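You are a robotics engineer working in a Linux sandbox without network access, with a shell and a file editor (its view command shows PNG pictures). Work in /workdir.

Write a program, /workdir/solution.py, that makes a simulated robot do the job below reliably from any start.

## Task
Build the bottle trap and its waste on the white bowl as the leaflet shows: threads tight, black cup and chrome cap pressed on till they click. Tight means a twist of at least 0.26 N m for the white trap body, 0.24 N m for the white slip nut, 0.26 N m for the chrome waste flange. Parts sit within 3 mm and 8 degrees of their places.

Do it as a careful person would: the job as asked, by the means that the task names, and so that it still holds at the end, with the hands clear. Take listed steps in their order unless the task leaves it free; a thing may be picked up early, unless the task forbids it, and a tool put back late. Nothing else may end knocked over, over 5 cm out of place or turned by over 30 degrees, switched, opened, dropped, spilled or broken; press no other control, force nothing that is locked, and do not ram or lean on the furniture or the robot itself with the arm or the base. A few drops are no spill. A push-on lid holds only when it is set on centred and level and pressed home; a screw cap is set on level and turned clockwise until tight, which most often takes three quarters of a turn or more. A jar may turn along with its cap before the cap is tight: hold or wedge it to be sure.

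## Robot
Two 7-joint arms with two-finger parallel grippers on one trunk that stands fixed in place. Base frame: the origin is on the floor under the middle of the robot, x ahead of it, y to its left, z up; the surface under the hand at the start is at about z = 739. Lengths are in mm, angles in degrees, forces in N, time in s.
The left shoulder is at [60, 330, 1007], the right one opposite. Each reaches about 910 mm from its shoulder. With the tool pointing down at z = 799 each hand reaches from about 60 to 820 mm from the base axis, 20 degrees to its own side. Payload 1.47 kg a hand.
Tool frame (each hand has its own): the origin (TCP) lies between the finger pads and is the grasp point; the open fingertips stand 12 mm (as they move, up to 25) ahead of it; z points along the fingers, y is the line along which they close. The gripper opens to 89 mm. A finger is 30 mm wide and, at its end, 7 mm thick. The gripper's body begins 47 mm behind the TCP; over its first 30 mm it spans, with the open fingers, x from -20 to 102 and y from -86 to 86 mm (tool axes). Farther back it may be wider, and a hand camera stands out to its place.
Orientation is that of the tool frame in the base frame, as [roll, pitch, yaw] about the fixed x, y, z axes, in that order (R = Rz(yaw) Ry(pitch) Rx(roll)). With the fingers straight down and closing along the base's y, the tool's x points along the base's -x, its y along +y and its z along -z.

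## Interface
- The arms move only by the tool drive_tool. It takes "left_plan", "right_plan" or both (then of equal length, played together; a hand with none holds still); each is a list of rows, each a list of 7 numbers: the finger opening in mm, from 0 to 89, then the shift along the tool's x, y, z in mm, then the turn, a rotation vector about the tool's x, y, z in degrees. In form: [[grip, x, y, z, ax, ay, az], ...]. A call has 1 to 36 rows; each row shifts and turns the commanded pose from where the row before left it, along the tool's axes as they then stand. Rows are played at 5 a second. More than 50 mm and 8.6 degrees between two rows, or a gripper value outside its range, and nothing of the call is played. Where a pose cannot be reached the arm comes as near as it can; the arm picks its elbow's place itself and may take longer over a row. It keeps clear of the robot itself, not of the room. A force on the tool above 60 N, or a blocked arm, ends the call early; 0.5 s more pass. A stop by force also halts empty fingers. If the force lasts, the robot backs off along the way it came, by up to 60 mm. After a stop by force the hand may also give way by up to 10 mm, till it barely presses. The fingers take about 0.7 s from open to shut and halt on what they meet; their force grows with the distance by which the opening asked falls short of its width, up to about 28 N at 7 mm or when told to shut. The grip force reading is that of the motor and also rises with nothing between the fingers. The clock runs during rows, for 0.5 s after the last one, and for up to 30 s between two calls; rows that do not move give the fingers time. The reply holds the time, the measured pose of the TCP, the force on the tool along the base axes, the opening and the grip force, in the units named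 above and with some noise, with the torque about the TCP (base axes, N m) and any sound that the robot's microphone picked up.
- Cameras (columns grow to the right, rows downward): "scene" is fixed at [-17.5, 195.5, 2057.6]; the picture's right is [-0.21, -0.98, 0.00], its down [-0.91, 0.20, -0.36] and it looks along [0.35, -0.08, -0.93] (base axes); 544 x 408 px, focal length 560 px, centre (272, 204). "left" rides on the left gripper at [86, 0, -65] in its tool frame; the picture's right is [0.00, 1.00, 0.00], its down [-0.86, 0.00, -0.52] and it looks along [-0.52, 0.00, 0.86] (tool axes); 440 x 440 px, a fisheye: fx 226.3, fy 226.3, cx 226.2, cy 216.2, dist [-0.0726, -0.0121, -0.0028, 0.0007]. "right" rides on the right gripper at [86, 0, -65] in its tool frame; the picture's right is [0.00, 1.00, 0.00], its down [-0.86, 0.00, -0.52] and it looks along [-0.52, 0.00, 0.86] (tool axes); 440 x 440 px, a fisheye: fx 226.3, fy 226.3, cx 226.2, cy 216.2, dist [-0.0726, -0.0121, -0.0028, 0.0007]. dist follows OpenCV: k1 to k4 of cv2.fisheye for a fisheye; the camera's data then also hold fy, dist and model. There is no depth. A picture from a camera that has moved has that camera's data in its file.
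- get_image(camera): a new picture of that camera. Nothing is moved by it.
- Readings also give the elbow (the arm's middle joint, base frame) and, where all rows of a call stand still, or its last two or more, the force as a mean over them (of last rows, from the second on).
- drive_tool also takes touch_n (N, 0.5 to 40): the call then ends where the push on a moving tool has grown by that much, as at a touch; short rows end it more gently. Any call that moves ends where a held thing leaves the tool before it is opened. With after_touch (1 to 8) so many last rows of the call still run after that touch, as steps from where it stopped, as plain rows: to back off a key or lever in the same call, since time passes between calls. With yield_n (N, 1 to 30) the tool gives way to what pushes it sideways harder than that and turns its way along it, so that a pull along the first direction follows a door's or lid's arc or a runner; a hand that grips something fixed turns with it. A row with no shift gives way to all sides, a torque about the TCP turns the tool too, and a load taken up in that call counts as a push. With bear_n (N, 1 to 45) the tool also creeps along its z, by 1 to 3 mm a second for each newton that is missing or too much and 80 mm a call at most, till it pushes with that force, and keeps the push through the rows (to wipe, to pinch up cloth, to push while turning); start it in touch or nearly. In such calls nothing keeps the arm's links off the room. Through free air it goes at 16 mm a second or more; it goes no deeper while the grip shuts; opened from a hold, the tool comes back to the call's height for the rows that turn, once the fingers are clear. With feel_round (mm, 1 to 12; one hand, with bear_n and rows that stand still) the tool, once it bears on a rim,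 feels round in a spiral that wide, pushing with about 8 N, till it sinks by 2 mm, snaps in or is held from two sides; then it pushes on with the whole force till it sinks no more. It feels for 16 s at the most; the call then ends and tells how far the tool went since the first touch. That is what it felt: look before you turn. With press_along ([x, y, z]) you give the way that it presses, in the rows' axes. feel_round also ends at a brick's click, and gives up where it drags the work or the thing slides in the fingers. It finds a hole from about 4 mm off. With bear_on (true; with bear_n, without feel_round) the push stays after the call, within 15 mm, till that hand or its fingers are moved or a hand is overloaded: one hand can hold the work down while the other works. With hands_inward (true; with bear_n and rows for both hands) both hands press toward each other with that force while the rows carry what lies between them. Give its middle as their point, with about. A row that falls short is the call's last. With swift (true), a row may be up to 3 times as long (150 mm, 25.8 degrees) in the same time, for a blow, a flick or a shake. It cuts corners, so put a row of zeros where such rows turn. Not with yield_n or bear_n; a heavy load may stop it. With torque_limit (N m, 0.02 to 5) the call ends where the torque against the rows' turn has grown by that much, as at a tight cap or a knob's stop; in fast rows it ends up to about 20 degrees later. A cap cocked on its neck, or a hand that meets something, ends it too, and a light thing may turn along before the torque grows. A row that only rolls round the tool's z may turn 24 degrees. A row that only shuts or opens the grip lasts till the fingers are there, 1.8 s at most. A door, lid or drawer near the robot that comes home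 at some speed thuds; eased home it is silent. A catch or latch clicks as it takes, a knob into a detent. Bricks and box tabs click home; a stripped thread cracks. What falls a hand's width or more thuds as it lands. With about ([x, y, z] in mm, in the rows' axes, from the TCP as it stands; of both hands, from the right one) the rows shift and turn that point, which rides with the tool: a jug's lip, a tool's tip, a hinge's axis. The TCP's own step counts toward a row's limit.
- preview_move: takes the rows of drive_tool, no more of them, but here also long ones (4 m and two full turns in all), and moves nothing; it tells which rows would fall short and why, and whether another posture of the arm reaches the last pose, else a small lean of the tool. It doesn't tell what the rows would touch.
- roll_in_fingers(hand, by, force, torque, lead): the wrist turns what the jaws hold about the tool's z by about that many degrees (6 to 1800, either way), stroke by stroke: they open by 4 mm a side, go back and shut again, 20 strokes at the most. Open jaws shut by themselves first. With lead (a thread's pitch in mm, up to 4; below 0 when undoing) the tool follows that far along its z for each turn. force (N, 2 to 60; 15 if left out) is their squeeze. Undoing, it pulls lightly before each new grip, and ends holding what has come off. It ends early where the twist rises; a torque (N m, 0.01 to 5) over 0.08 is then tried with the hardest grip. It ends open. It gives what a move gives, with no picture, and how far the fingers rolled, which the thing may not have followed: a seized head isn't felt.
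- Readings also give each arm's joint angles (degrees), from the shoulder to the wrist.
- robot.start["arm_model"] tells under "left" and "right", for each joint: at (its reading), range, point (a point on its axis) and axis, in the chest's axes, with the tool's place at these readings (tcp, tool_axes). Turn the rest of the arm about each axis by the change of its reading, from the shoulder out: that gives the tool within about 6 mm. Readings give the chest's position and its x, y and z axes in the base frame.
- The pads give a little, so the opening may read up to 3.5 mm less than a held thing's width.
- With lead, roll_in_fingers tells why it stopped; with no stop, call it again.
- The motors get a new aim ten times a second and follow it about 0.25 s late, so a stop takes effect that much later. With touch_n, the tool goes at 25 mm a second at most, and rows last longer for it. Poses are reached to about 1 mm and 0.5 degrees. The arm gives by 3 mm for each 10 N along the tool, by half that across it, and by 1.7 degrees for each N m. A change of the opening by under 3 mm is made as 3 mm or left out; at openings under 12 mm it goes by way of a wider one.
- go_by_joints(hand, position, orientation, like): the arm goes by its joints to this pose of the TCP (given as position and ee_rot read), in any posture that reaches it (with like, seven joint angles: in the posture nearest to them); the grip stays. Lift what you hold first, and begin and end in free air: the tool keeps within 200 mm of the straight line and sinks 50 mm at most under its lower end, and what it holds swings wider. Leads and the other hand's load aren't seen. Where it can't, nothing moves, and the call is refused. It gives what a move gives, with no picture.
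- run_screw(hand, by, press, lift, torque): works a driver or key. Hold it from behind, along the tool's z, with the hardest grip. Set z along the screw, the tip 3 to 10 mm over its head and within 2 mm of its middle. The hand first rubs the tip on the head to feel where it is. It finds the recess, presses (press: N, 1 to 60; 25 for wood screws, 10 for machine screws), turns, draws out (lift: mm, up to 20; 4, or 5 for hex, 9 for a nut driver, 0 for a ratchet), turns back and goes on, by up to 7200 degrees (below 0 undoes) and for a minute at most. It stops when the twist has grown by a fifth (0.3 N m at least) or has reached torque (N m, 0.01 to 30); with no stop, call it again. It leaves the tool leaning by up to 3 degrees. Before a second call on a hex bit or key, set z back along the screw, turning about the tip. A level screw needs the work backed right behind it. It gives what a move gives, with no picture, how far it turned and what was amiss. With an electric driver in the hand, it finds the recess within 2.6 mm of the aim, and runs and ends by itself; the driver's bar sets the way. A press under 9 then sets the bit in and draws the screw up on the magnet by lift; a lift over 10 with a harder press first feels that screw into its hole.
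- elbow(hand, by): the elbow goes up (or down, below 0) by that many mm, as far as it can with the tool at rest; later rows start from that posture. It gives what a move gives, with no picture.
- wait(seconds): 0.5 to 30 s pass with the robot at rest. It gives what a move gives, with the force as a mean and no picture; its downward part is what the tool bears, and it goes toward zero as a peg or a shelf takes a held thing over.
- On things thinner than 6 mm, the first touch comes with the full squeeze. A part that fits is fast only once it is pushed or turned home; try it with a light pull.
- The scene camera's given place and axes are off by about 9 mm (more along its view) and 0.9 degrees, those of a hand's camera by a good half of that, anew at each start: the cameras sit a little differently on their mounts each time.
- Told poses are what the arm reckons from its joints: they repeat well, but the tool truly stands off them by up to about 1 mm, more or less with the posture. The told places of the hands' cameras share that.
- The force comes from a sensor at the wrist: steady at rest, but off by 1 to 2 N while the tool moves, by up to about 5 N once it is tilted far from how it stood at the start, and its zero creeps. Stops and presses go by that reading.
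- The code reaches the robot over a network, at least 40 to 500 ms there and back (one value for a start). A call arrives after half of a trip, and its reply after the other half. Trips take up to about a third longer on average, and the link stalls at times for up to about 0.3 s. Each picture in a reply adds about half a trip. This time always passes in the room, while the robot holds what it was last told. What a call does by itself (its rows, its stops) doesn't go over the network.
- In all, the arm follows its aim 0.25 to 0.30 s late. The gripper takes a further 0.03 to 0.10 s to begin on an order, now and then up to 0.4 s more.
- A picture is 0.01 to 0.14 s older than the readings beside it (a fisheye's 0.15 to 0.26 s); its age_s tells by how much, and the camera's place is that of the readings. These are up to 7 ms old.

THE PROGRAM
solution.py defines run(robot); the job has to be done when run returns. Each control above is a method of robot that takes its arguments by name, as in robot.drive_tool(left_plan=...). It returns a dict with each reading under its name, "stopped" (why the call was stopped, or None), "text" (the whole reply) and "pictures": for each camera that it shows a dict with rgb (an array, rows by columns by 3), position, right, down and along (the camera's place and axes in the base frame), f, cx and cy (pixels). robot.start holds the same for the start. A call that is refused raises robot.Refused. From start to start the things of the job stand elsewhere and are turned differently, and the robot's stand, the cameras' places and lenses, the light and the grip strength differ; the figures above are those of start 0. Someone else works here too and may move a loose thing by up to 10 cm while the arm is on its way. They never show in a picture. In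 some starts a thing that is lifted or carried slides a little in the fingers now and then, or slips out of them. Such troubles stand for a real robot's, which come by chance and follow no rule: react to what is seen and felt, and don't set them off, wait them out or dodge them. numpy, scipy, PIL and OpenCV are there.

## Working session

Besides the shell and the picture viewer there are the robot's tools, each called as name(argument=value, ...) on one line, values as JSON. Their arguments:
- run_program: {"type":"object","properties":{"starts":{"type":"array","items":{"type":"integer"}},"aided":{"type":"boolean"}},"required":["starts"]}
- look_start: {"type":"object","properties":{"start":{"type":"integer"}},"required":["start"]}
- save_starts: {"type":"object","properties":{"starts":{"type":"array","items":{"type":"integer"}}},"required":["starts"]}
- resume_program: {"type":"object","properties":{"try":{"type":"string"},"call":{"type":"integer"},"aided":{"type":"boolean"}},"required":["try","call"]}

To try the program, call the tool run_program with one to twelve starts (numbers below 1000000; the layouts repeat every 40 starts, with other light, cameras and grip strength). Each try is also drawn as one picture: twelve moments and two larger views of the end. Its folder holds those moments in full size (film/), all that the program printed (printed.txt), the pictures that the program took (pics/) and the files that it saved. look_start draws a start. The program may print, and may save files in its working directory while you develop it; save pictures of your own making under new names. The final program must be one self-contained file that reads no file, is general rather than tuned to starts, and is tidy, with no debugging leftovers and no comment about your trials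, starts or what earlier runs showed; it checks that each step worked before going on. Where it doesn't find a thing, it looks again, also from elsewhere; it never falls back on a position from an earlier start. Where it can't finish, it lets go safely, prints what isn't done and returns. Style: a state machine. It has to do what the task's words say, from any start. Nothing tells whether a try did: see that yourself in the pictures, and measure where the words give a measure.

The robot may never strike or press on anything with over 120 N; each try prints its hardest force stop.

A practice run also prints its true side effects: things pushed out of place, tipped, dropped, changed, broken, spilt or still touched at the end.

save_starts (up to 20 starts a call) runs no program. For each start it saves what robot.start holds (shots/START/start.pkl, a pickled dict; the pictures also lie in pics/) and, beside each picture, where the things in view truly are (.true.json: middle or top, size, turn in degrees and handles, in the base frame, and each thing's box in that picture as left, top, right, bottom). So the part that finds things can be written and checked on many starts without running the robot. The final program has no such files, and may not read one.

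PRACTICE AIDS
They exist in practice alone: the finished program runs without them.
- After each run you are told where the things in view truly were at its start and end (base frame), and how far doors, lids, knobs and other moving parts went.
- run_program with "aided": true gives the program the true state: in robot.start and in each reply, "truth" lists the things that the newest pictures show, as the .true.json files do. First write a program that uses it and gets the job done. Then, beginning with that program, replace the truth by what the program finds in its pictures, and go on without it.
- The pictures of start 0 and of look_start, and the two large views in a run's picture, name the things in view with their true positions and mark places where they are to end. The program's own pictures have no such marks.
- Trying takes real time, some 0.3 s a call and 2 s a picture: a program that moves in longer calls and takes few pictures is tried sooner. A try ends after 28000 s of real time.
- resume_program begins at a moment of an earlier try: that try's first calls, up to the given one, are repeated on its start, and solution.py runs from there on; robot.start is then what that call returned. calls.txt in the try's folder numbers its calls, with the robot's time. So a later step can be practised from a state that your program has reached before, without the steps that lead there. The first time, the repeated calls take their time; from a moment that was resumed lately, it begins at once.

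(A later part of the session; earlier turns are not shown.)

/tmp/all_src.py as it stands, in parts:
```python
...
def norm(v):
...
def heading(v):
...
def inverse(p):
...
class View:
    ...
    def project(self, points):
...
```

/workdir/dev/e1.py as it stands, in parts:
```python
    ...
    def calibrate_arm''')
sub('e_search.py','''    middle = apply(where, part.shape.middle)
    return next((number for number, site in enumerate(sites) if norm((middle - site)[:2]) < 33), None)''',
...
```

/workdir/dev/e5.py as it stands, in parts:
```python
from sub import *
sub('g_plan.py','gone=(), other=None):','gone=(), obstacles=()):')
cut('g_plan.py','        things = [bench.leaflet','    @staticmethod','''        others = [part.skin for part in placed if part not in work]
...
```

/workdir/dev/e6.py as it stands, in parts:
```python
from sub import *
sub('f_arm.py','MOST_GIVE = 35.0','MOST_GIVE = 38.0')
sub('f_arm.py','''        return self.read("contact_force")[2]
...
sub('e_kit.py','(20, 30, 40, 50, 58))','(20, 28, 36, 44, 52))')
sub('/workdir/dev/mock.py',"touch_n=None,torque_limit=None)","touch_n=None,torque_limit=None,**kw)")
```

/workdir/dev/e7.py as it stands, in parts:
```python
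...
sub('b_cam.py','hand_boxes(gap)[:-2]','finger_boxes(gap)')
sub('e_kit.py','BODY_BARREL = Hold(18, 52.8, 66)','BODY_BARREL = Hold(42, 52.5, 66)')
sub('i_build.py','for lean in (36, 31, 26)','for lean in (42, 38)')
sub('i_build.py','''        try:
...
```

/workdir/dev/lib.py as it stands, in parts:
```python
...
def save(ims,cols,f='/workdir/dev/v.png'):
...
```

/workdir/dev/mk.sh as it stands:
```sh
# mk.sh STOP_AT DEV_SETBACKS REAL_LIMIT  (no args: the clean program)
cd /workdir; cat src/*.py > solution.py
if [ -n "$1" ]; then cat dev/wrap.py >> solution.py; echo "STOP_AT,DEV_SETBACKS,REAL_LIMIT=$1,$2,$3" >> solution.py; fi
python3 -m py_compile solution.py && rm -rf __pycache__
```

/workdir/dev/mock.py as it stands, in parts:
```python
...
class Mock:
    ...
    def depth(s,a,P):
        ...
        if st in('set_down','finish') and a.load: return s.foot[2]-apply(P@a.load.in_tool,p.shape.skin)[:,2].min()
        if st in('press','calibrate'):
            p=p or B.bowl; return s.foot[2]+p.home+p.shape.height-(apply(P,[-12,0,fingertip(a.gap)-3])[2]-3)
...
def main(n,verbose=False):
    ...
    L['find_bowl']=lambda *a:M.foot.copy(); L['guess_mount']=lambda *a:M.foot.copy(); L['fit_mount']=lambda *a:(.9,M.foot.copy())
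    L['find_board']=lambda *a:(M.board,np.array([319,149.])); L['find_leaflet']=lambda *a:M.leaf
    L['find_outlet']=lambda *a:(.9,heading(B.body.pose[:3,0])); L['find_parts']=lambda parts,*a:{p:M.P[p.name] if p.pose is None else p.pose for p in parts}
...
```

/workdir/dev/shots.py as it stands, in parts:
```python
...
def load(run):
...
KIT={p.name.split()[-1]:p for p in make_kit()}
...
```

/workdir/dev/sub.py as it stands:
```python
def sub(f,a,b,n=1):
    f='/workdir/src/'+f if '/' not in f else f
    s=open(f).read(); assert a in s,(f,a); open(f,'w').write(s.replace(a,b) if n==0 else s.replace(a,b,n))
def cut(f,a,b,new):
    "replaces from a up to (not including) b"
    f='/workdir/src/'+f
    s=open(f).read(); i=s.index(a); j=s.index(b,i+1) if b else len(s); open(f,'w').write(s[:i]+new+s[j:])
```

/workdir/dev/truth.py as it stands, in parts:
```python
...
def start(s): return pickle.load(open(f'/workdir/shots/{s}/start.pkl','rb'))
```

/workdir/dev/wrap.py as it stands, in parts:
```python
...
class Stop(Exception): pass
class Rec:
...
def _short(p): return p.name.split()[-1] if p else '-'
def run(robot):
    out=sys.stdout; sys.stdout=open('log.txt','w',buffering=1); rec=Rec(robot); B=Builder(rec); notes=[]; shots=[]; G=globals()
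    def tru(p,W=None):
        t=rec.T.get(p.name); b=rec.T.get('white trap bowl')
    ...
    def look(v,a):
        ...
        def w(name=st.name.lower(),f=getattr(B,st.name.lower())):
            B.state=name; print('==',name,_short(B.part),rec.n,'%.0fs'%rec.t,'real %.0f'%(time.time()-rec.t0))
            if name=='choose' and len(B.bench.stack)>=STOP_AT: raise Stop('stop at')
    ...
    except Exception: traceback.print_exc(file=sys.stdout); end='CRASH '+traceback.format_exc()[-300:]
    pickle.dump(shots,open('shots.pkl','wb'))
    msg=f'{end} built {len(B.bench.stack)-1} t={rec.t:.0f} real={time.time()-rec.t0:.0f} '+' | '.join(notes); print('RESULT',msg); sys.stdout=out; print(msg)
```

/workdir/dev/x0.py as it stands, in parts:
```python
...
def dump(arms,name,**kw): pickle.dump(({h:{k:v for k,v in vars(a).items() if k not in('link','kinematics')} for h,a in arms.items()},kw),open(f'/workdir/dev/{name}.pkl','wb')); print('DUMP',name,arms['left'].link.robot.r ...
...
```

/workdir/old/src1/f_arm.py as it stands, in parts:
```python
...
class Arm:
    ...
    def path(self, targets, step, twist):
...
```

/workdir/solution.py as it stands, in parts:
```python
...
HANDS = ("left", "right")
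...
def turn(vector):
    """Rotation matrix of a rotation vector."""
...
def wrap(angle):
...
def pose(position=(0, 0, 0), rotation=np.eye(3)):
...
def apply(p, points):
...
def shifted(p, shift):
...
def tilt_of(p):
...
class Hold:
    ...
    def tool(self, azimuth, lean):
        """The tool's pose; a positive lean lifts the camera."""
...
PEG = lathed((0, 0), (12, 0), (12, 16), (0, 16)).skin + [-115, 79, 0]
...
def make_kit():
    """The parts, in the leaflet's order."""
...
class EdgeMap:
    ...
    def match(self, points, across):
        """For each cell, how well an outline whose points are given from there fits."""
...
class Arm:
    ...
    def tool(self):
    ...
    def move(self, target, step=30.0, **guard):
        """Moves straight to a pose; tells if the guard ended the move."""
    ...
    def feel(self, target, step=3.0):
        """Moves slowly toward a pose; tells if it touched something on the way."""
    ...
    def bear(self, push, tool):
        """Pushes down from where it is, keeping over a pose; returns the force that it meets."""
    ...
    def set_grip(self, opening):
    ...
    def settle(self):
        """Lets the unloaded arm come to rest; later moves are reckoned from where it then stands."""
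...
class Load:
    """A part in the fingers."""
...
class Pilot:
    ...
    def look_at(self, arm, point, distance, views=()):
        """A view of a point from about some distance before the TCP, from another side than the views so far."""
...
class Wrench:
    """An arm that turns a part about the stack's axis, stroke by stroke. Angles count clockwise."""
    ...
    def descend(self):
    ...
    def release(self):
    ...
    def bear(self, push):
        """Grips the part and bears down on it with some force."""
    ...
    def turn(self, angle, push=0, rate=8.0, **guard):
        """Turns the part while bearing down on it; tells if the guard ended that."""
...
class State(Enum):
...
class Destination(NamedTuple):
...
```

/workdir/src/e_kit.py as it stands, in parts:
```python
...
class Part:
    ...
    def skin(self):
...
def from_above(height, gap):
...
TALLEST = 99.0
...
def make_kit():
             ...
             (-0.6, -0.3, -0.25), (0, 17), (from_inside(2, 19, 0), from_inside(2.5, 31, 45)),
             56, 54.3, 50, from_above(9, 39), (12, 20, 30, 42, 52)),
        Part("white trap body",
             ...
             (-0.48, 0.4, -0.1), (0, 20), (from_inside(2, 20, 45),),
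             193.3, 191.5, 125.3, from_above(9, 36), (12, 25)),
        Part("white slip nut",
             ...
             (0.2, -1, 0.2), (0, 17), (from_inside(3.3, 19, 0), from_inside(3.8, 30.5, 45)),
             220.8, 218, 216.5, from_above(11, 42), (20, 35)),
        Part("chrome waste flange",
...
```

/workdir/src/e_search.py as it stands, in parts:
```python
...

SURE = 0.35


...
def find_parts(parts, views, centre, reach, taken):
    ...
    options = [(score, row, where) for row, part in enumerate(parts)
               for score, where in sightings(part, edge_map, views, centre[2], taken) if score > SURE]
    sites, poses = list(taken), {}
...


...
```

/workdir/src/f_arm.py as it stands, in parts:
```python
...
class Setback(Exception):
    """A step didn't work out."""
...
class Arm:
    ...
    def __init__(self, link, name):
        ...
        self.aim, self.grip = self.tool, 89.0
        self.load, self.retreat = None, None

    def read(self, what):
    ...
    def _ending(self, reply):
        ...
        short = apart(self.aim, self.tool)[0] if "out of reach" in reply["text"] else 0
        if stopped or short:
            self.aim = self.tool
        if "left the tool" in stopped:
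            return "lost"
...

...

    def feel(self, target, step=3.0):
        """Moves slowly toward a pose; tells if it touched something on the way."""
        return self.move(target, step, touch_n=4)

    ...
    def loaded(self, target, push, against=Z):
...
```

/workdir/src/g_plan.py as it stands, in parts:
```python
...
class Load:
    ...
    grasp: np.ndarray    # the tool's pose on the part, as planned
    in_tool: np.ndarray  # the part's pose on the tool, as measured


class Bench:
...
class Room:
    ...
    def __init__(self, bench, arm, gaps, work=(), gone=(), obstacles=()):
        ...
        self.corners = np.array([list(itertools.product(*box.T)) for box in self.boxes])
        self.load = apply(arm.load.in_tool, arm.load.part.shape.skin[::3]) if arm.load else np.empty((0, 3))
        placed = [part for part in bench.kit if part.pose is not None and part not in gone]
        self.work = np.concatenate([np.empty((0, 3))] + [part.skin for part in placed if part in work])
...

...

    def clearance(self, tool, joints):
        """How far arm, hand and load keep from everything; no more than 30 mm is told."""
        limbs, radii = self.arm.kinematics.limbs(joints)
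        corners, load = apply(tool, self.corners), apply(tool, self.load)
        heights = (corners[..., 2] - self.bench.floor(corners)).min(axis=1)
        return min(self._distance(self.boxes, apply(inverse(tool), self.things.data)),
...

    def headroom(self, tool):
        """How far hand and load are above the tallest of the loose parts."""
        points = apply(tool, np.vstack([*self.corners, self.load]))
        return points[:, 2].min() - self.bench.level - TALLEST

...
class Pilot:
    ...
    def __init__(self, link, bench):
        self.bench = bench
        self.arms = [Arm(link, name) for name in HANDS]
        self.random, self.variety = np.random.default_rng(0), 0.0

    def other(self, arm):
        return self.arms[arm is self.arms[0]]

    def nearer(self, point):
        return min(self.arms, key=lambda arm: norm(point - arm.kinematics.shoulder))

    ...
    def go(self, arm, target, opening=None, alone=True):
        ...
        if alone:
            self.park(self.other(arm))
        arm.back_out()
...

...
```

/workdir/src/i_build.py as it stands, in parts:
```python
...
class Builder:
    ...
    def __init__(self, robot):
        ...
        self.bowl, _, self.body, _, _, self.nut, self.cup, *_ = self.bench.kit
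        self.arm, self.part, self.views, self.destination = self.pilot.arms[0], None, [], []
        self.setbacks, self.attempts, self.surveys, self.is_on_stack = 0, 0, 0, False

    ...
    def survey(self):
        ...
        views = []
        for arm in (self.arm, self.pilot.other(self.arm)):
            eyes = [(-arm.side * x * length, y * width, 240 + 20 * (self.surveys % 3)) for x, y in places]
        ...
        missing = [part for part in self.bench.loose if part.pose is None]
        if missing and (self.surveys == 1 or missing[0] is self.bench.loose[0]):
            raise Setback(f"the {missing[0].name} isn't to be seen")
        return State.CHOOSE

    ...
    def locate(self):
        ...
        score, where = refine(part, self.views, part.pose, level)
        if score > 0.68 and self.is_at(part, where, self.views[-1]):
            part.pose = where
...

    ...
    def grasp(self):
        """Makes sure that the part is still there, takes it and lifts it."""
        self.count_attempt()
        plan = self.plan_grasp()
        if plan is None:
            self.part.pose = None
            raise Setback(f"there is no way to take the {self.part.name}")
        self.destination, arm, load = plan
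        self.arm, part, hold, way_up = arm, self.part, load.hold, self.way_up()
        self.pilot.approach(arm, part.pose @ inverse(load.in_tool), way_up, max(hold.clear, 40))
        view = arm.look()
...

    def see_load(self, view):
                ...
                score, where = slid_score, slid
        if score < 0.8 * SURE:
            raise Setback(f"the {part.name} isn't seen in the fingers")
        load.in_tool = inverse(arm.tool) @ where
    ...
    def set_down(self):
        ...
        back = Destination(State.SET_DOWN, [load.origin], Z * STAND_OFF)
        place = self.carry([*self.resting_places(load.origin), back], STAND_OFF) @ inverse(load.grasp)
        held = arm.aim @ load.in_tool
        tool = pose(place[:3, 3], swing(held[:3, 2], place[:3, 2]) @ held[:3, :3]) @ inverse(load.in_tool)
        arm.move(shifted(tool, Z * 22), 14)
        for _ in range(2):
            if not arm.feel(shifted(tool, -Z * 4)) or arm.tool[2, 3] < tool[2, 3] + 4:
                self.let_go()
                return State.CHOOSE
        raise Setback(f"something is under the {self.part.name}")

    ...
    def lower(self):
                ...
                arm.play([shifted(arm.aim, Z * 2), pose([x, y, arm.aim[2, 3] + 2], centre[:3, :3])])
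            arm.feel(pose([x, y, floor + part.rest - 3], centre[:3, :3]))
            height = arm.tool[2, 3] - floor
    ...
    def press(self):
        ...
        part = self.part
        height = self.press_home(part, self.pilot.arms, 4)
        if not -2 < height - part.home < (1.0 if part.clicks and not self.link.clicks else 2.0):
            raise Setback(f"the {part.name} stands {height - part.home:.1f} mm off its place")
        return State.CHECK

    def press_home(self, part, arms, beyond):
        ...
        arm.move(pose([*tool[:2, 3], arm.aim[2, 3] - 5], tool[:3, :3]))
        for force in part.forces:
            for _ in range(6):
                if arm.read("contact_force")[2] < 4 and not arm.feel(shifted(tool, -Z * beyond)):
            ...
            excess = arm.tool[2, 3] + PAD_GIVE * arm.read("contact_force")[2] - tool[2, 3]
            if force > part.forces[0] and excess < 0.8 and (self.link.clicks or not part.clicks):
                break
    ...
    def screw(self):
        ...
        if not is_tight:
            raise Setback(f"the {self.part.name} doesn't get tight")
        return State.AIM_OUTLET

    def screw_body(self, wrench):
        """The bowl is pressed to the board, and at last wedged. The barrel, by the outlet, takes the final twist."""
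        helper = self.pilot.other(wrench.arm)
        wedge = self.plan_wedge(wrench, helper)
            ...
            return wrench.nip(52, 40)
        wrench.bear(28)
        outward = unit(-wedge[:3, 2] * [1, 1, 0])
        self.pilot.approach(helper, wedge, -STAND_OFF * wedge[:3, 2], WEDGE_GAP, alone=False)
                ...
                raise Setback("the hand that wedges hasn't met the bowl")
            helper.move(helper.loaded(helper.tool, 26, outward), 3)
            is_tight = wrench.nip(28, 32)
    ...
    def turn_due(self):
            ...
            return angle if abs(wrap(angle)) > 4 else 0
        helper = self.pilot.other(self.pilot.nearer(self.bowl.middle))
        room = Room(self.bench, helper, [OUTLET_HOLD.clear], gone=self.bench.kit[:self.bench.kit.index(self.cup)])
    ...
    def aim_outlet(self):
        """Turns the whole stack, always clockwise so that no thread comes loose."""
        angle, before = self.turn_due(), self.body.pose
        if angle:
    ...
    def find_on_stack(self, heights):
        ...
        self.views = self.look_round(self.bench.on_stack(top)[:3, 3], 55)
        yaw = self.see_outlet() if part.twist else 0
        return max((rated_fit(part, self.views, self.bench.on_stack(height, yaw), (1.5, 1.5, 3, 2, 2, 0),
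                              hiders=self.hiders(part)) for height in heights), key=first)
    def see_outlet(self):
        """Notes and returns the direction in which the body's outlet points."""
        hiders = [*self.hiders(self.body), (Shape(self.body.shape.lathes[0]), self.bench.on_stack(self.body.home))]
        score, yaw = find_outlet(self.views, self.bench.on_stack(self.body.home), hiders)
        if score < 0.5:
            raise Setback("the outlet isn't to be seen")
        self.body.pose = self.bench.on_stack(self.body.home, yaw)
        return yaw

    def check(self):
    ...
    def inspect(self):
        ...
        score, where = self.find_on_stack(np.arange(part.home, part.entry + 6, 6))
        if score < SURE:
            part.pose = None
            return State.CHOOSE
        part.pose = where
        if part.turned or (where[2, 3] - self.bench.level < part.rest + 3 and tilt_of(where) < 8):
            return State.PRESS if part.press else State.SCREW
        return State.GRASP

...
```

```bash
cd /workdir/dev && export OMP_NUM_THREADS=1; PYTHONPATH=. python3 - <<'EOF'
from sub import *
sub('/workdir/dev/mock.py',"L['find_board']=lambda *a:(M.board,np.array([319,149.]))","L['find_board']=lambda *a:M.board")
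f='/workdir/dev/wrap.py'
sub(f,'def run(robot):','''def snapshot(B,state,rec):
    import copy
    k=B.bench.kit; ix=lambda p:p and k.index(p); d=B.destination
    return copy.deepcopy(dict(state=state,n=rec.n,t=rec.t,bench={a:getattr(B.bench,a) for a in('level','board','leaflet','peg')},stack=len(B.bench.stack),parts=[(p.pose,p.turned) for p in k],
      arms=[dict(cal=vars(a.calibration),aim=a.aim,grip=a.grip,retreat=a.retreat,load=a.load and dict(vars(a.load),part=ix(a.load.part),hold=a.load.part.holds.index(a.load.hold))) for a in B.pilot.arms],
      arm=B.pilot.arms.index(B.arm),part=ix(B.part),own={a:getattr(B,a) for a in('setbacks','attempts','surveys','is_on_stack')},clicks=B.link.clicks,dest=d and (d[0].name,*d[1:])))
def restore(B,s,rec):
    k=B.bench.kit; vars(B.bench).update(s['bench']); B.bench.stack=k[:s['stack']]; vars(B).update(s['own']); rec.n=s['n']; rec.t=s['t']
    for p,(w,t) in zip(k,s['parts']): p.pose,p.turned=w,t
    for a,d in zip(B.pilot.arms,s['arms']):
        vars(a.calibration).update(d['cal']); a.aim=a.tool if d['aim'] is None else d['aim']; a.grip=a.gap if d['grip'] is None else d['grip']; a.retreat=d['retreat']; l=d['load']
        a.load=l and Load(**dict(l,part=k[l['part']],hold=k[l['part']].holds[l['hold']]))
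    B.arm=B.pilot.arms[s['arm']]; B.part=s['part'] and k[s['part']]; B.link.clicks=s['clicks']; B.pilot.variety=.5*B.setbacks
    if s['dest']: B.destination=Destination(State[s['dest'][0]],*s['dest'][1:])
    B.calibrate=lambda:(EXPERIMENT(B,rec),State[s['state'].upper()])[1]
RESUME=[]
def EXPERIMENT(B,rec): pass
def run(robot):''')
sub(f,"notes=[]; shots=[]; G=globals()\n","notes=[]; shots=[]; snaps=[]; G=globals()\n    if robot.start['time_s']>0: restore(B,min(RESUME,key=lambda s:abs(s['t']-robot.start['time_s'])),rec)\n")
sub(f,"            B.state=name; print(","            snaps.append(snapshot(B,name,rec)); B.state=name; print(")
sub(f,"    pickle.dump(shots,open('shots.pkl','wb'))","    pickle.dump(shots,open('shots.pkl','wb')); pickle.dump(snaps,open('snaps.pkl','wb'))")
EOF
cat > rs.py <<'EOF'
# rs.py RUN:CALL[:state] ... : appends the states to resume from to solution.py
from shots import *
import base64,zlib,re,mock
out=[]
for a in sys.argv[1:]:
    run,n,*st=a.split(':'); n=int(n); f=f'/workdir/runs/{run}/snaps.pkl'
    if os.path.exists(f): s=next(s for s in pickle.load(open(f,'rb')) if s['n']==n and s['state']!='calibrate')
    else:
        S=load(run); m=next(m for l in open(f'/workdir/runs/{run}/log.txt') if (m:=re.match(r'== (\w+) (\S+) (\d+) (\d+)s',l)) and int(m[3])==n)
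        nx=next((s for s in S if s['n']>n),S[-1]); M=mock.Mock(int(run.split('start')[1])%40); kit=make_kit(); lv=nx['level']; bd=shifted(M.board,Z*(lv-M.board[2,3]))
        k=list(KIT).index(m[2]); P=[nx['poses'][p.name] for p in kit]; stack=k+(m[1]=='choose')
        if m[1]=='screw' and k==2:
            last=[s for s in S if s['n']<n][-1]; P[2]=pose([*P[1][:2,3],lv+52],turn(Z*last['T'][kit[2].name]['yaw']))
        s=dict(state=m[1],n=n,t=int(m[4]),bench=dict(level=lv,board=bd,leaflet=M.leaf,peg=apply(bd,PEG)),stack=stack,parts=[(p,0.) for p in P],
          arms=[dict(cal=[s for s in S if s['arm']==h][-1]['cal'],aim=None,grip=None,retreat=None,load=None) for h in HANDS],arm=HANDS.index([s for s in S if s['n']<=n][-1]['arm']),part=k,
          own=dict(setbacks=0,attempts=0,surveys=0,is_on_stack=m[1]!='choose'),clicks=0,dest=None)
    if st: s['state']=st[0]
    out.append(s); print(run,s['state'],s['t'])
open('/workdir/solution.py','a').write('import base64,zlib\nRESUME=pickle.loads(zlib.decompress(base64.b64decode(%r)))\n'%base64.b64encode(zlib.compress(pickle.dumps(out))))
EOF
sh mk.sh 12 2 3000; python3 rs.py 024_start6:353 ; cat >> ../solution.py <<'EOF'
def EXPERIMENT(B,rec):
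    a=B.arm; p=B.part; a.set_grip(36); a.settle(); tool=pose([638.7,27,900],a.aim[:3,:3])
    def tr():
        a.look(); print('T',[(n.split()[-1],rec.T[n]['centre'],rec.T[n]['tilt']) for n in (p.name,'grey inlet pipe','white trap body','white trap bowl') if n in rec.T])
    tr(); a.feel(tool); z=a.tool[2,3]
    for f in (20,30,38,46,54):
        a.bear(f,tool)
        if a.tool[2,3]<z-8: break
    a.bear(0,tool); a.move(pose([638.7,27,1005],tool[:3,:3])); tr()
    for _ in range(2): B.views.append(B.pilot.look_at(a,np.array([638.7,27,930]),55,B.views))
    raise Stop('x')
EOF
cat /tmp/t17.txt
```

```text
024_start6 recover 584
```

resume_program(try="024_start6", call=353, aided=true)

```text
start 6: the program ran to its end; ended at 611 s after 21 calls; force stops 0; side effects: none; picture: runs/026_start6/film.png
truly, at the start (base frame, mm): green bowl seal middle [442.0, 75.0, 753.0], turned -4.0 degrees; grey inlet pipe middle [670.0, -94.0, 798.0], turned 85.0 degrees; blue cone washer middle [569.0, 260.0, 755.0], turned 144.0 degrees; yellow basin gasket middle [476.0, -18.0, 756.0], turned 66.0 degrees; teal hair catcher middle [466.0, -173.0, 773.0], turned -11.0 degrees; white trap body middle [770.0, 290.0, 773.0], turned 9.0 degrees; white slip nut middle [447.0, 152.0, 758.0], turned -115.0 degrees; black waste cup middle [504.0, -352.0, 765.0], turned -117.0 degrees; chrome waste flange middle [467.0, -250.0, 767.0], turned 31.0 degrees; chrome waste cap middle [584.0, -168.0, 760.0], turned 132.0 degrees; trap parts board middle [595.0, 32.0, 754.0], turned -96.0 degrees; white trap bowl middle [640.0, 28.0, 779.0], turned -96.0 degrees
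truly, at the end (base frame, mm): grey inlet pipe middle [639.0, 28.0, 896.0], turned 101.0 degrees; blue cone washer middle [640.0, 29.0, 942.0], turned 80.0 degrees; yellow basin gasket middle [476.0, -18.0, 756.0], turned 66.0 degrees; teal hair catcher middle [466.0, -173.0, 773.0], turned -11.0 degrees; white trap body middle [635.0, 14.0, 837.0], turned -107.0 degrees; white slip nut middle [447.0, 152.0, 758.0], turned -115.0 degrees; black waste cup middle [504.0, -352.0, 765.0], turned -117.0 degrees; chrome waste flange middle [467.0, -250.0, 767.0], turned 31.0 degrees; chrome waste cap middle [584.0, -167.0, 760.0], turned 132.0 degrees; white trap bowl middle [639.0, 28.0, 779.0], turned 167.0 degrees; trap parts board middle [595.0, 32.0, 754.0], turned -96.0 degrees; trap leaflet middle [898.0, -72.0, 875.0], turned -90.0 degrees
x built 3 t=611 real=78
```

```bash
cd /workdir/dev; cut -c1-170 ../runs/026_start6/log.txt | head -16; cat /tmp/t17.txt; cat > crop.py <<'EOF'
# crop.py RUN height half idx... : enlarged crops round the stack's axis
from shots import *
S=load(sys.argv[1]); h=float(sys.argv[2]); half=int(sys.argv[3]); ims=[]
for i in sys.argv[4:]:
    s=S[int(i)]; c=s['v'].project(apply(s['poses']['white trap bowl'],Z*h)); k=200/half
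    im=cv2.warpAffine(s['rgb'],np.array([[1/k,0,c[0]-half],[0,1/k,c[1]-half]]),(400,400),flags=cv2.WARP_INVERSE_MAP|cv2.INTER_CUBIC); ims.append((255*(im/255)**.75).astype(np.uint8))
save(ims,min(3,len(ims)))
EOF
python3 crop.py 026_start6 185 60 0 2 3
```

```text
== calibrate washer 353 584s real 0
    . 354 585s l set_grip<EXPERIMENT 1 [ 638.4   27.  1004. ] F [ 0.1 -0.3 -0.1] Tz 0.01 g 35.1  j3=1
T [('washer', [641.0, 29.0, 942.0], 18), ('pipe', [640.0, 28.0, 896.0], 1), ('body', [636.0, 14.0, 837.0], 0), ('bowl', [640.0, 27.0, 779.0], 0)]
    . 358 591s l EXPERIMENT<run 35 [639.4  26.8 965.9] F [-0.8 -0.1  0.2] Tz 0.01 g 35.1  j3=1 stopped in row 16 (left hand): TOUCH
    . 359 592s l bear<EXPERIMENT 4 [638.7  27.9 964.8] F [ 2.4 -0.2 15.2] Tz -0.03 g 36.8  j3=1
    . 360 594s l bear<EXPERIMENT 3 [638.9  28.7 964.1] F [ 2.3 -0.3 23.3] Tz 0.00 g 38.3  j3=1
    . 361 595s l bear<EXPERIMENT 2 [639.8  28.8 963.1] F [ 3.1  0.3 30.4] Tz -0.05 g 40.3  j3=1
    . 362 596s l bear<EXPERIMENT 2 [640.1  29.2 962.1] F [ 4.3  0.4 36.2] Tz -0.07 g 42.0  j3=1
    . 363 597s l bear<EXPERIMENT 1 [640.5  29.4 961.7] F [ 3.6  0.5 39. ] Tz -0.03 g 42.9  j3=1
    . 364 600s l bear<EXPERIMENT 10 [638.4  27.4 965.9] F [ 0.2 -0.2  0.2] Tz 0.00 g 35.1  j3=1 stopped in row 10 (left hand): the held thing left the tool
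    . 365 601s l bear<EXPERIMENT 2 [639.2  27.5 965.8] F [-0.7  0.   4.5] Tz 0.01 g 35.7  j3=1
    . 366 602s l EXPERIMENT<run 2 [ 638.4   26.8 1004.4] F [ 0.  -0.2  0.1] Tz 0.01 g 35.1  j3=2
T [('washer', [640.0, 29.0, 942.0], 18), ('pipe', [639.0, 28.0, 896.0], 1), ('body', [635.0, 14.0, 837.0], 0), ('bowl', [639.0, 28.0, 779.0], 0)]
    . 369 605s l go<look_at J [ 614.4   39.5 1031.1] F [-0.6 -0.4 -0.6] Tz 0.05 g 35.1 dq0 j3=-0
    . 372 610s l go<look_at J [ 614.1   39.5 1031.8] F [-0.2 -0.3 -0.5] Tz 0.03 g 35.1 dq1 j3=-1
RESULT x built 3 t=611 real=78 
024_start0 pipe(t0) 0.78/0.75 cap(t0) 0.88/0.82 18s; 024_start1 18s; 024_start13 18s; 024_start21 18s; 024_start22 18s; 024_start24 cap(t0) 0.74/0.70 19s; 024_start28 cap(t0) 0.87/0.83 22s; 024_start3 catcher(t0) 0.60/0.58 22s; 024_start31 19s; 024_start36 21s; 024_start6 17s; 024_start9 19s
```

View /workdir/dev/v.png

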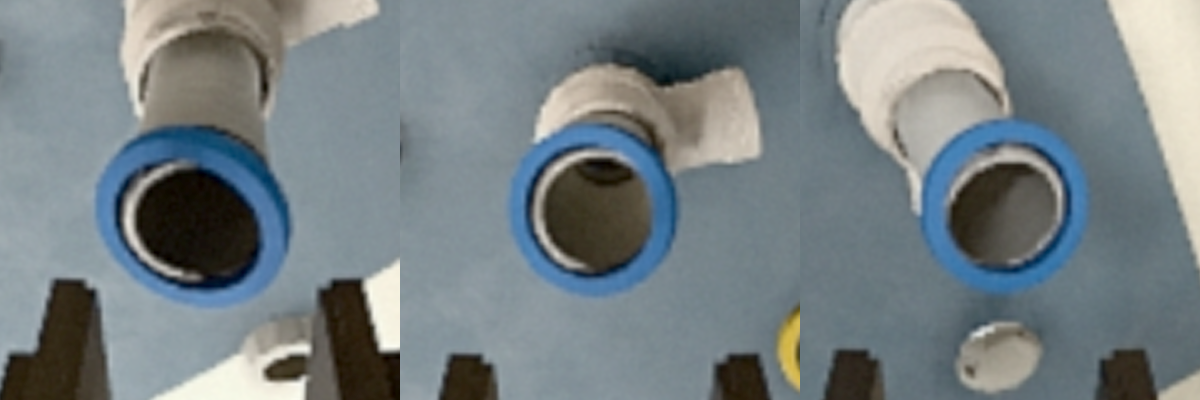

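```bash
cd /workdir/dev && cat > sc.py <<'EOF'
# sc.py GLOB : scores of see_load / find_on_stack by part
import re,glob,sys,collections,numpy as np
D=collections.defaultdict(list)
for f in sorted(glob.glob('/workdir/runs/%s/log.txt'%sys.argv[1])):
    st=None; grp=[]
    for l in list(open(f))+['']:
        m=re.match(r'   fit (see_load|find_on_stack|is_at) (\w+) ([\d.]+) .*?err \[(.*?)\]',l)
        if m and (not grp or len(grp)<3 or m[1]!='see_load'): grp.append((float(m[3]),np.linalg.norm(np.array(m[4].split(),float)),m[1],m[2])); continue
        if grp:
            g=max(grp); D[g[3],g[2][:5]+':'+st[:5]].append(g[:2]); grp=[]
        if l.startswith('=='): st=l.split()[1]
P=collections.defaultdict(str)
for (p,k),v in sorted(D.items()):
    good=[a for a,e in v if e<4]; bad=[(a,round(e)) for a,e in v if e>=4]
    P[p]+=' | %s n%d %s%s'%(k,len(good),'%.2f/%.2f'%(min(good),np.median(good)) if good else '',' BAD'+str(sorted(bad)[-3:]) if bad else '')
for p in P: print(p,P[p])
EOF
python3 sc.py '02[24]*'
```

```text
body  | find_:check n12 0.74/0.78 | find_:inspe n19 0.71/0.79 BAD[(0.4, 108), (0.43, 14), (0.51, 15)] | is_at:grasp n24 0.70/0.81 BAD[(0.21, 353), (0.23, 391)] | is_at:locat n26 0.63/0.84 BAD[(0.56, 271), (0.57, 382), (0.58, 311)] | see_l:grasp n20 0.56/0.77 BAD[(0.32, 35), (0.71, 6)] | see_l:set_o n23 0.69/0.78 BAD[(0.29, 35)]
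cap  | find_:check n3 0.81/0.82 | is_at:grasp n4 0.83/0.86 | is_at:locat n4 0.82/0.86 | see_l:grasp n4 0.81/0.84 | see_l:set_o n3 0.76/0.80
catcher  | find_:check n3 0.45/0.68 | is_at:grasp n3 0.77/0.79 | is_at:locat n3 0.80/0.86 | see_l:grasp n3 0.84/0.87 | see_l:set_o n3 0.84/0.85
cup  | find_:check n3 0.83/0.84 | is_at:grasp n3 0.75/0.79 | is_at:locat n3 0.70/0.84 | see_l:grasp n3 0.84/0.87 | see_l:set_o n3 0.69/0.75
flange  | find_:check n3 0.82/0.85 | is_at:grasp n3 0.67/0.81 | is_at:locat n3 0.68/0.79 | see_l:grasp n3 0.70/0.83 | see_l:set_o n4 0.72/0.77
gasket  | find_:check n3 0.72/0.79 | is_at:grasp n3 0.85/0.86 | is_at:locat n3 0.84/0.87 | see_l:grasp n3 0.75/0.79 | see_l:set_o n3 0.59/0.64
nut  | find_:check n3 0.80/0.82 | is_at:grasp n3 0.84/0.88 | is_at:locat n3 0.85/0.86 | see_l:grasp n3 0.87/0.90 | see_l:set_o n3 0.90/0.91
pipe  | find_:check n12 0.69/0.86 | is_at:grasp n18 0.71/0.82 BAD[(0.75, 6)] | is_at:locat n18 0.67/0.81 BAD[(0.89, 4)] | see_l:grasp n17 0.69/0.80 BAD[(0.71, 4)] | see_l:set_o n14 0.75/0.81
seal  | find_:check n23 0.79/0.87 BAD[(0.89, 5)] | find_:inspe n3 0.70/0.75 | is_at:grasp n24 0.00/0.86 BAD[(0.0, 5), (0.72, 7)] | is_at:locat n24 0.81/0.88 BAD[(0.26, 5), (0.4, 5), (0.65, 7)] | see_l:grasp n23 0.76/0.83 BAD[(0.65, 6)] | see_l:set_o n23 0.55/0.82 BAD[(0.64, 6), (0.65, 6)]
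washer  | find_:check n3 0.51/0.51 | find_:inspe n3 0.60/0.65 | is_at:grasp n32 0.00/0.00 | is_at:locat n35 0.67/0.86 | see_l:grasp n5 0.86/0.90 | see_l:set_o n5 0.80/0.90
```

```bash
cd /workdir/dev && export OMP_NUM_THREADS=1; PYTHONPATH=. python3 - <<'EOF'
from sub import *
f='e_search.py'
sub(f,'SURE = 0.35\n','POSSIBLE, LIKELY, CERTAIN = 0.35, 0.48, 0.68\n')
sub(f,'taken) if score > SURE]','taken) if score > LIKELY]')
sub(f,'SURE','POSSIBLE',0)
f='g_plan.py'
sub(f,'''as measured
''','''as measured
    slack: float = 0.0   # how far it may hang below that
''')
sub(f,'''        return points[:, 2].min() - self.bench.level - TALLEST''','''        return points[:, 2].min() - self.bench.level - TALLEST''')
sub(f,'''        corners, load = apply(tool, self.corners), apply(tool, self.load)
''','''        corners, load = apply(tool, self.corners), self._load_at(tool)
''')
sub(f,'''        points = apply(tool, np.vstack([*self.corners, self.load]))
''','''        points = np.vstack([*apply(tool, self.corners), self._load_at(tool)])
''')
sub(f,'''        self.load = apply(arm.load.in_tool, arm.load.part.shape.skin[::3]) if arm.load else np.empty((0, 3))
''','')
sub(f,'''    def clearance(self''','''    def _load_at(self, tool):
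        load = self.arm.load
        if load is None:
            return np.empty((0, 3))
        points = apply(tool @ load.in_tool, load.part.shape.skin[::3])
        points[::2] -= Z * load.slack
        return points

    def clearance(self''')
f='f_arm.py'
sub(f,'''    def feel(self, target, step=3.0):''','''    def feel(self, target, step=3.0, force=4):''')
sub(f,'touch_n=4)','touch_n=force)')
f='e_kit.py'
sub(f,'193.3, 191.5, 125.3, from_above(9, 36), (12, 25))','193.3, 187.8, 125.3, from_above(9, 36), (12, 22, 32))')
sub(f,'from_above(9, 39), (12, 20, 30, 42, 52))','from_above(9, 41), (12, 20, 30, 40, 48, 54))')
sub(f,'from_above(11, 42), (20, 35))','from_above(11, 42), (15, 25, 35, 45, 52))')
f='i_build.py'
sub(f,'score > 0.68 and','score > CERTAIN and')
sub(f,'''        if score < 0.8 * SURE:
''','''        if score < LIKELY - 0.03 * self.setbacks:
            load.slack = part.shape.extent
''')
sub(f,'''        if score < SURE:
            part.pose = None''','''        if score < POSSIBLE + 0.05 * self.setbacks:
            part.pose = None''')
sub(f,'SURE','POSSIBLE',0)
sub(f,'self.pilot.arms[0], None, [], []','self.pilot.arms[0], self.bench.loose[0], [], None')
sub(f,'''        if missing and (self.surveys == 1 or missing[0] is self.bench.loose[0]):
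''','''        self.is_on_stack = self.part in missing
        if missing and (self.surveys == 1 or self.is_on_stack):
''')
cut(f,'        place = self.carry([*self.resting','        held = arm.aim @ load','''        destinations = [*self.resting_places(load.origin)][::-1 if load.slack else 1] + [back]
        place = self.carry(destinations, STAND_OFF + load.slack) @ inverse(load.grasp)
''')
sub(f,'arm.move(shifted(tool, Z * 22), 14)','arm.move(shifted(tool, Z * (22 + load.slack)), 14)')
sub(f,'< tool[2, 3] + 4:','< tool[2, 3] + 4 + load.slack:')
sub(f,'''        raise Setback(f"something is under the''','''        load.slack += self.part.shape.extent / 2
        raise Setback(f"something is under the''')
sub(f,'''part.rest - 3], centre[:3, :3]))''','''part.rest - 3], centre[:3, :3]), force=7 if misses else 4)''')
sub(f,'self.press_home(part, self.pilot.arms, 4)','self.press_home(part, self.pilot.arms, 8)')
sub(f,'''        for force in part.forces:
            for _ in range(6):''','''        excess = np.inf
        for force in part.forces:
            was_home = excess < 1.2
            for _ in range(6):''')
sub(f,'''            if force > part.forces[0] and excess < 0.8 and (self.link.clicks or not part.clicks):''','''            if excess < 0.8 and (self.link.clicks if part.clicks else was_home):''')
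sub(f,'''        yaw = self.see_outlet() if part.twist else 0
''','''        if part.twist and not self.see_outlet():
            return 0.0, part.pose
        yaw = heading(self.body.pose[:3, 0]) if part.twist else 0
''')
sub(f,'''"""Notes and returns the direction in which the body's outlet points."""''','''"""Tells if the body's outlet is seen on the stack, and notes its direction."""''')
sub(f,'''        if score < 0.5:
            raise Setback("the outlet isn't to be seen")
        self.body.pose = self.bench.on_stack(self.body.home, yaw)
        return yaw
''','''        if score > LIKELY:
            self.body.pose = self.bench.on_stack(self.body.home, yaw)
        return score > LIKELY
''')
EOF
grep -h "outlet" ../runs/024*/log.txt | grep "^   outlet" | awk '{printf "%s ", $2}'; sh mk.sh 3 3 3000; python3 rs.py 024_start9:187:press
```

```text
0.82 0.46 0.43 0.42 0.46 0.81 0.88 0.79 0.56 0.76 0.27 0.28 0.28 0.27 0.35 0.76 0.80 0.80 0.86 0.49 0.39 0.38 0.39 0.49 0.52 0.51 0.47 0.50 0.51 0.47 0.49 0.56 0.76 0.86 0.83 0.82 0.83 0.85 0.82 0.85 0.68 0.64 0.63 024_start9 press 279
```

resume_program(try="024_start9", call=187, aided=true)

```text
start 9: the program ran to its end; ended at 783 s after 277 calls; force stops 0; side effects: none; picture: runs/027_start9/film.png
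truly, at the start (base frame, mm): green bowl seal middle [362.0, -143.0, 760.0], turned 158.0 degrees; grey inlet pipe middle [476.0, -20.0, 803.0], turned -167.0 degrees; blue cone washer middle [371.0, 92.0, 760.0], turned 149.0 degrees; yellow basin gasket middle [501.0, -179.0, 761.0], turned 119.0 degrees; teal hair catcher middle [294.0, -240.0, 778.0], turned -115.0 degrees; white trap body middle [509.0, 170.0, 780.0], turned 86.0 degrees; white slip nut middle [274.0, -3.0, 766.0], turned -171.0 degrees; black waste cup middle [506.0, -391.0, 779.0], turned -70.0 degrees; chrome waste flange middle [311.0, -379.0, 772.0], turned -83.0 degrees; chrome waste cap middle [405.0, -272.0, 765.0], turned 20.0 degrees; white trap bowl middle [451.0, -87.0, 784.0], turned -91.0 degrees; trap parts board middle [406.0, -87.0, 759.0], turned -91.0 degrees; trap leaflet middle [729.0, -83.0, 879.0], turned -89.0 degrees
truly, at the end (base frame, mm): grey inlet pipe middle [456.0, -335.0, 803.0], turned 163.0 degrees; blue cone washer middle [371.0, 90.0, 760.0], turned 149.0 degrees; yellow basin gasket middle [501.0, -181.0, 761.0], turned 119.0 degrees; teal hair catcher middle [294.0, -241.0, 778.0], turned -115.0 degrees; white trap body middle [454.0, -122.0, 842.0], turned -100.0 degrees; white slip nut middle [274.0, -4.0, 766.0], turned -171.0 degrees; black waste cup middle [505.0, -393.0, 779.0], turned -70.0 degrees; chrome waste flange middle [311.0, -381.0, 772.0], turned -83.0 degrees; chrome waste cap middle [405.0, -273.0, 765.0], turned 20.0 degrees
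setbacks built 1 t=783 real=1108 aim_outlet(body)@325: the right hand has met something on its way | locate(body)@377: the white trap body has gone | locate(body)@463: the white trap body has moved
```

```bash
cd /workdir; L=runs/027_start9/log.txt; awk '/== press seal/,/== check seal/' $L | grep -E "bear|press" | cut -c1-100 | head -9; awk '/== screw body/,/== recover/' $L | grep -E "turn<run|turn<screw" | cut -c1-120| head -8; awk '/change_hold/,/== recover/' $L | cut -c1-135 | head -62
```

```text
== press seal 187 279s real 0
    . 191 284s r press_home<press 1 [451.6 -87.1 866.3] F [0.3 0.2 0. ] Tz 0.00 g 40.9  j3=1
    . 192 286s r press_home<press 12 [451.7 -87.4 838.9] F [0.3 0.1 1. ] Tz 0.01 g 40.9  j3=1 stoppe
    . 193 287s r bear<press_home 2 [451.7 -87.3 838.4] F [ 1.3 -0.3 10.6] Tz -0.01 g 41.2  j3=2
    . 194 288s r bear<press_home 2 [451.4 -87.2 838.2] F [ 1.1  0.1 16.7] Tz 0.01 g 42.0  j3=2
    . 195 290s r bear<press_home 4 [451.6 -87.3 838.7] F [ 0.6 -0.1  2.5] Tz 0.02 g 40.9  j3=2
    . 196 291s r back_out<press_home 3 [451.3 -86.9 864.1] F [ 0.6 -0.2  0.1] Tz 0.01 g 40.9  j3=2 s
    . 197 292s r back_out<press_home 1 [451.  -87.1 871.2] F [0.5 0.  0. ] Tz 0.01 g 40.9  j3=2
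   pressed seal -0.3 clicks 0
    . 260 397s r turn<screw_body 12 [450.8 -87.7 896.5] F [ 0.9  0.1 21.3] Tz -0.14 g 41.6  j3=7
    . 262 401s r turn<run_on 12 [450.4 -87.7 896.1] F [-0.3 -0.4 19.2] Tz 0.03 g 41.6  j3=5
    . 268 418s r turn<run_on 36 [451.2 -88.3 894.1] F [ 0.5 -0.6 18.7] Tz 0.02 g 41.2  j3=5
    . 274 434s r turn<run_on 36 [450.9 -88.  891.3] F [-0.1 -0.3 17.3] Tz 0.01 g 41.6  j3=5
    . 280 451s r turn<run_on 36 [450.5 -88.  889.7] F [ 1.4  0.2 17.7] Tz 0.02 g 42.0  j3=5
    . 286 464s r turn<run_on 14 [450.6 -88.  889. ] F [-0.3 -0.1 17.8] Tz 0.01 g 42.0  j3=11
    . 287 471s r turn<run_on 36 [450.8 -87.9 887.9] F [0.6 0.2 0.1] Tz 0.00 g 41.6  j3=9 stopped in row 30 (right hand):
    . 288 472s r turn<screw_body 5 [450.8 -88.  888.4] F [ 0.4  0.2 -0.5] Tz 0.00 g 41.6  j3=8
    . 291 476s r set_grip<change_hold 1 [450.6 -88.4 889.3] F [ 0.4 -0.1 -0.3] Tz 0.00 g 65.9  j3=7
    . 292 477s r reach_in<descend 5 [450.2 -88.6 864.5] F [ 0.3  0.  -0.2] Tz 0.01 g 65.9  j3=7
   twist 0.01 turned 1167
    . 293 479s r set_grip<bear 1 [450.2 -88.5 864.8] F [ 0.3 -0.2 -0.3] Tz 0.00 g 52.1  j3=7
    . 294 480s r bear<screw_body 5 [451.1 -88.1 863. ] F [-0.4 -0.9 22.4] Tz 0.05 g 52.4  j3=7
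    . 295 482s l set_grip<go 1 [ 359.5  439.8 1087. ] F [0.7 0.  0.4] Tz -0.03 g 43.1  j3=-0
    . 296 484s l go<approach J [396.2  29.  902. ] F [1.1 0.1 0.6] Tz -0.13 g 43.1 dq2 j3=2
    . 297 486s l go<approach 7 [449.  -18.  831.1] F [0.7 0.2 0.7] Tz -0.09 g 43.1  j3=4
    . 298 488s l reach_in<screw_body 9 [449.5 -40.5 793.4] F [0.9 0.2 0.8] Tz -0.11 g 43.1  j3=6
    . 299 490s l screw_body<screw 6 [449.7 -45.8 794. ] F [0.5 0.1 0.8] Tz -0.10 g 43.1  j3=6 stopped in row 4 (left hand): TOUCH
    . 300 492s l screw_body<screw 6 [449.9 -49.3 793.7] F [-0.1 17.4  2. ] Tz 0.04 g 44.5  j3=6
    . 301 494s r turn<nip 1 [450.5 -87.9 863.7] F [-1.9 -2.2  3.7] Tz -0.05 g 52.4  j3=7
   twist -0.06 turned 1170
    . 302 495s r turn<nip 1 [450.4 -87.9 863.9] F [-0.8 -1.9  2.1] Tz 0.04 g 52.4  j3=6
   twist 0.03 turned 1173
    . 303 496s r turn<nip 1 [450.5 -87.8 863.9] F [-2.6 -1.7  3. ] Tz 0.04 g 52.4  j3=6
   twist 0.03 turned 1176
    . 304 496s r turn<nip 1 [450.4 -88.  863.9] F [-2.5 -1.1  2.8] Tz 0.00 g 52.4  j3=6
   twist -0.01 turned 1179
    . 305 497s r turn<nip 1 [450.4 -87.9 863.9] F [-2.6 -1.4  2.8] Tz 0.05 g 52.4  j3=6
   twist 0.04 turned 1182
    . 306 498s r turn<nip 1 [450.4 -87.8 863.9] F [-2.8 -1.4  2.9] Tz 0.13 g 52.4  j3=6
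   twist 0.12 turned 1185
    . 307 499s r turn<nip 1 [450.4 -87.7 863.9] F [-2.6 -1.6  2.9] Tz 0.23 g 52.4  j3=6
   twist 0.22 turned 1187
    . 308 500s r turn<nip 1 [450.5 -88.  863.7] F [-2.  -1.5  2.8] Tz 0.22 g 52.4  j3=6
   twist 0.21 turned 1188
    . 309 501s r turn<nip 1 [450.8 -88.2 863.5] F [-1.4 -1.9  2.5] Tz 0.27 g 52.4  j3=6
   twist 0.26 turned 1190
    . 310 502s r turn<nip 1 [450.6 -88.2 863.5] F [-0.8 -2.   2.5] Tz 0.28 g 52.4  j3=6
   twist 0.27 turned 1191
    . 311 502s r turn<nip 1 [450.6 -88.3 863.5] F [-0.6 -1.9  2.3] Tz 0.33 g 52.4  j3=5
   twist 0.32 turned 1193
    . 312 503s r turn<nip 1 [450.6 -88.4 863.4] F [-0.7 -2.3  2.5] Tz 0.39 g 52.4  j3=5
   twist 0.38 turned 1194
    . 313 504s r turn<nip 1 [450.5 -88.7 863.2] F [-0.6 -2.4  2.3] Tz 0.40 g 52.4  j3=5
   twist 0.39 turned 1196
    . 314 506s l screw_body<screw 5 [449.2 -40.6 793. ] F [0.7 0.4 0.6] Tz -0.10 g 40.9  j3=6 stopped in row 5 (left hand): the held th
    . 315 507s l screw_body<screw 1 [448.8 -40.5 793.5] F [0.2 0.3 0.3] Tz -0.06 g 43.5  j3=6
    . 316 509s l back_out<go 4 [448.9 -12.9 827.4] F [ 0.9 -0.1  0.7] Tz -0.11 g 43.5  j3=4
    . 317 510s l go<park 4 [395.5  33.9 898.2] F [1.2 0.3 0.8] Tz -0.14 g 43.5  j3=2
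    . 318 513s l go<park J [ 359.9  440.  1087. ] F [0.7 0.2 0.4] Tz -0.02 g 43.5 dq1 j3=-0
    . 319 514s r bear<release 5 [456.3 -84.9 879.6] F [ 0.6  0.  -0.1] Tz 0.00 g 52.4  j3=5
    . 320 516s r set_grip<release 1 [456.3 -84.8 879.6] F [ 0.4  0.  -0.4] Tz 0.01 g 66.3  j3=5
== aim_outlet body 320 516s real 734
    . 321 518s r back_out<go 6 [454.2 -86.  958.8] F [ 0.1  0.1 -0.5] Tz 0.00 g 66.3  j3=6
    . 322 519s r set_grip<go 1 [454.6 -86.1 959. ] F [ 0.3  0.  -0.6] Tz 0.00 g 54.3  j3=5
    . 323 525s r go<approach J [450.7 -88.5 944.6] F [ 0.7  0.1 -0.3] Tz 0.01 g 54.3 dq5 j3=5
   wrench right 0 -292.2525627888524 -4.252562788852401
    . 324 528s r reach_in<descend 11 [451.1 -87.6 910. ] F [ 0.4 -0.1  0.6] Tz 0.00 g 54.3  j3=6 stopped in row 9 (right hand): TOUCH
    . 325 529s r reach_in<descend 7 [451.3 -88.5 909.9] F [0.5 0.  0.8] Tz 0.00 g 54.3  j3=6 stopped in row 3 (right hand): TOUCH
AIM_OUTLET: the right hand has met something on its way
== recover body 325 529s real 754
```

```bash
cd /workdir/dev && export OMP_NUM_THREADS=1; PYTHONPATH=. python3 - <<'EOF'
from sub import *
import re
f='f_arm.py'
sub(f,'''        self.load, self.retreat = None, None
''','''        self.mate, self.load, self.retreat = None, None, None
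''')
sub(f,'''        if stopped or short:
            self.aim = self.tool
''','''        for arm in (self, self.mate) if stopped else (self,) if short else ():
            arm.aim = arm.tool
''')
f='g_plan.py'
sub(f,'''        self.arms = [Arm(link, name) for name in HANDS]
''','''        self.arms = left, right = [Arm(link, name) for name in HANDS]
        left.mate, right.mate = right, left
''')
cut(f,'    def other(self','    def nearer','')
sub(f,'self.other(arm)','arm.mate',0)
f='i_build.py'
sub(f,'self.pilot.other(self.arm)','self.arm.mate',0)
sub(f,'self.pilot.other(wrench.arm)','wrench.arm.mate',0)
sub(f,'self.pilot.other(self.pilot.nearer(self.bowl.middle))','self.pilot.nearer(self.bowl.middle).mate',0)
sub(f,'''doesn't get tight")
        return State.AIM_OUTLET''','''doesn't get tight")
        return State.CHECK''')
sub(f,'''        wrench.bear(28)
''','''        wrench.bear(0)
''')
sub(f,'''            helper.move(helper.loaded(helper.tool, 26''','''            wrench.bear(28)
            helper.move(helper.loaded(helper.tool, 26''')
sub(f,'''        if part.turned or (where[2, 3] - self.bench.level < part.rest + 3 and tilt_of(where) < 8):
            return State.PRESS if part.press else State.SCREW
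        return State.GRASP''','''        is_seated = where[2, 3] - self.bench.level < part.rest + 3 and tilt_of(where) < 8
        if part.press:
            return State.PRESS if is_seated else State.GRASP
        return State.SCREW if part.turned or (is_seated and self.setbacks % 2 == 0) else State.GRASP''')
cut(f,'        angle, before = self.turn_due()','        return State.CHECK','''        self.count_attempt()
        angle, wrench = self.turn_due(), Wrench(self.pilot, self.part)
        try:
            wrench.descend()
            wrench.turn(angle)
        finally:
            wrench.release()
''')
EOF
grep -n "other(" ../src/*.py *.py | grep -v "^t[0-9]" ; sh mk.sh 5 3 3000; python3 rs.py 024_start9:262; echo "def EXPERIMENT(B,rec): B.setbacks=1" >> ../solution.py
```

```text
e16.py:9:    arm=B.pilot.arms[rng.integers(2)]; K=arm.kinematics; room=Room(B.bench,arm,[89],other=B.pilot.other(arm)); B.bench.level=770
e2.py:36:        helper = self.pilot.other(wrench.arm)
e3.py:4:        helper = self.pilot.other(wrench.arm)
e4.py:4:        helper = self.pilot.other(wrench.arm)
e5.py:7:sub('g_plan.py','some, other=self.other(arm))','some, obstacles=self.other(arm).hull())')
024_start9 inspect 404
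```

resume_program(try="024_start9", call=262, aided=true)

```text
start 9: the program ran to its end; ended at 744 s after 197 calls; force stops 0; side effects: none; picture: runs/028_start9/film.png
truly, at the start (base frame, mm): green bowl seal middle [362.0, -143.0, 760.0], turned 158.0 degrees; grey inlet pipe middle [476.0, -20.0, 803.0], turned -167.0 degrees; blue cone washer middle [371.0, 92.0, 760.0], turned 149.0 degrees; yellow basin gasket middle [501.0, -179.0, 761.0], turned 119.0 degrees; teal hair catcher middle [294.0, -240.0, 778.0], turned -115.0 degrees; white trap body middle [509.0, 170.0, 780.0], turned 86.0 degrees; white slip nut middle [274.0, -3.0, 766.0], turned -171.0 degrees; black waste cup middle [506.0, -391.0, 779.0], turned -70.0 degrees; chrome waste flange middle [311.0, -379.0, 772.0], turned -83.0 degrees; chrome waste cap middle [405.0, -272.0, 765.0], turned 20.0 degrees; white trap bowl middle [451.0, -87.0, 784.0], turned -91.0 degrees; trap parts board middle [406.0, -87.0, 759.0], turned -91.0 degrees; trap leaflet middle [729.0, -83.0, 879.0], turned -89.0 degrees
truly, at the end (base frame, mm): green bowl seal middle [451.0, -88.0, 810.0], turned -134.0 degrees; grey inlet pipe middle [450.0, -88.0, 901.0], turned 178.0 degrees; blue cone washer middle [450.0, -88.0, 885.0], turned 166.0 degrees; yellow basin gasket middle [501.0, -179.0, 761.0], turned 119.0 degrees; teal hair catcher middle [294.0, -240.0, 778.0], turned -115.0 degrees; white trap body middle [460.0, -78.0, 842.0], turned 45.0 degrees; white slip nut middle [274.0, -3.0, 766.0], turned -171.0 degrees; black waste cup middle [506.0, -391.0, 779.0], turned -70.0 degrees; chrome waste flange middle [311.0, -379.0, 772.0], turned -83.0 degrees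; chrome waste cap middle [405.0, -272.0, 765.0], turned 20.0 degrees; white trap bowl middle [450.0, -88.0, 784.0], turned 4.0 degrees; trap parts board middle [406.0, -87.0, 759.0], turned -91.0 degrees; trap leaflet middle [729.0, -83.0, 879.0], turned -89.0 degrees
stop at built 4 t=744 real=926
```

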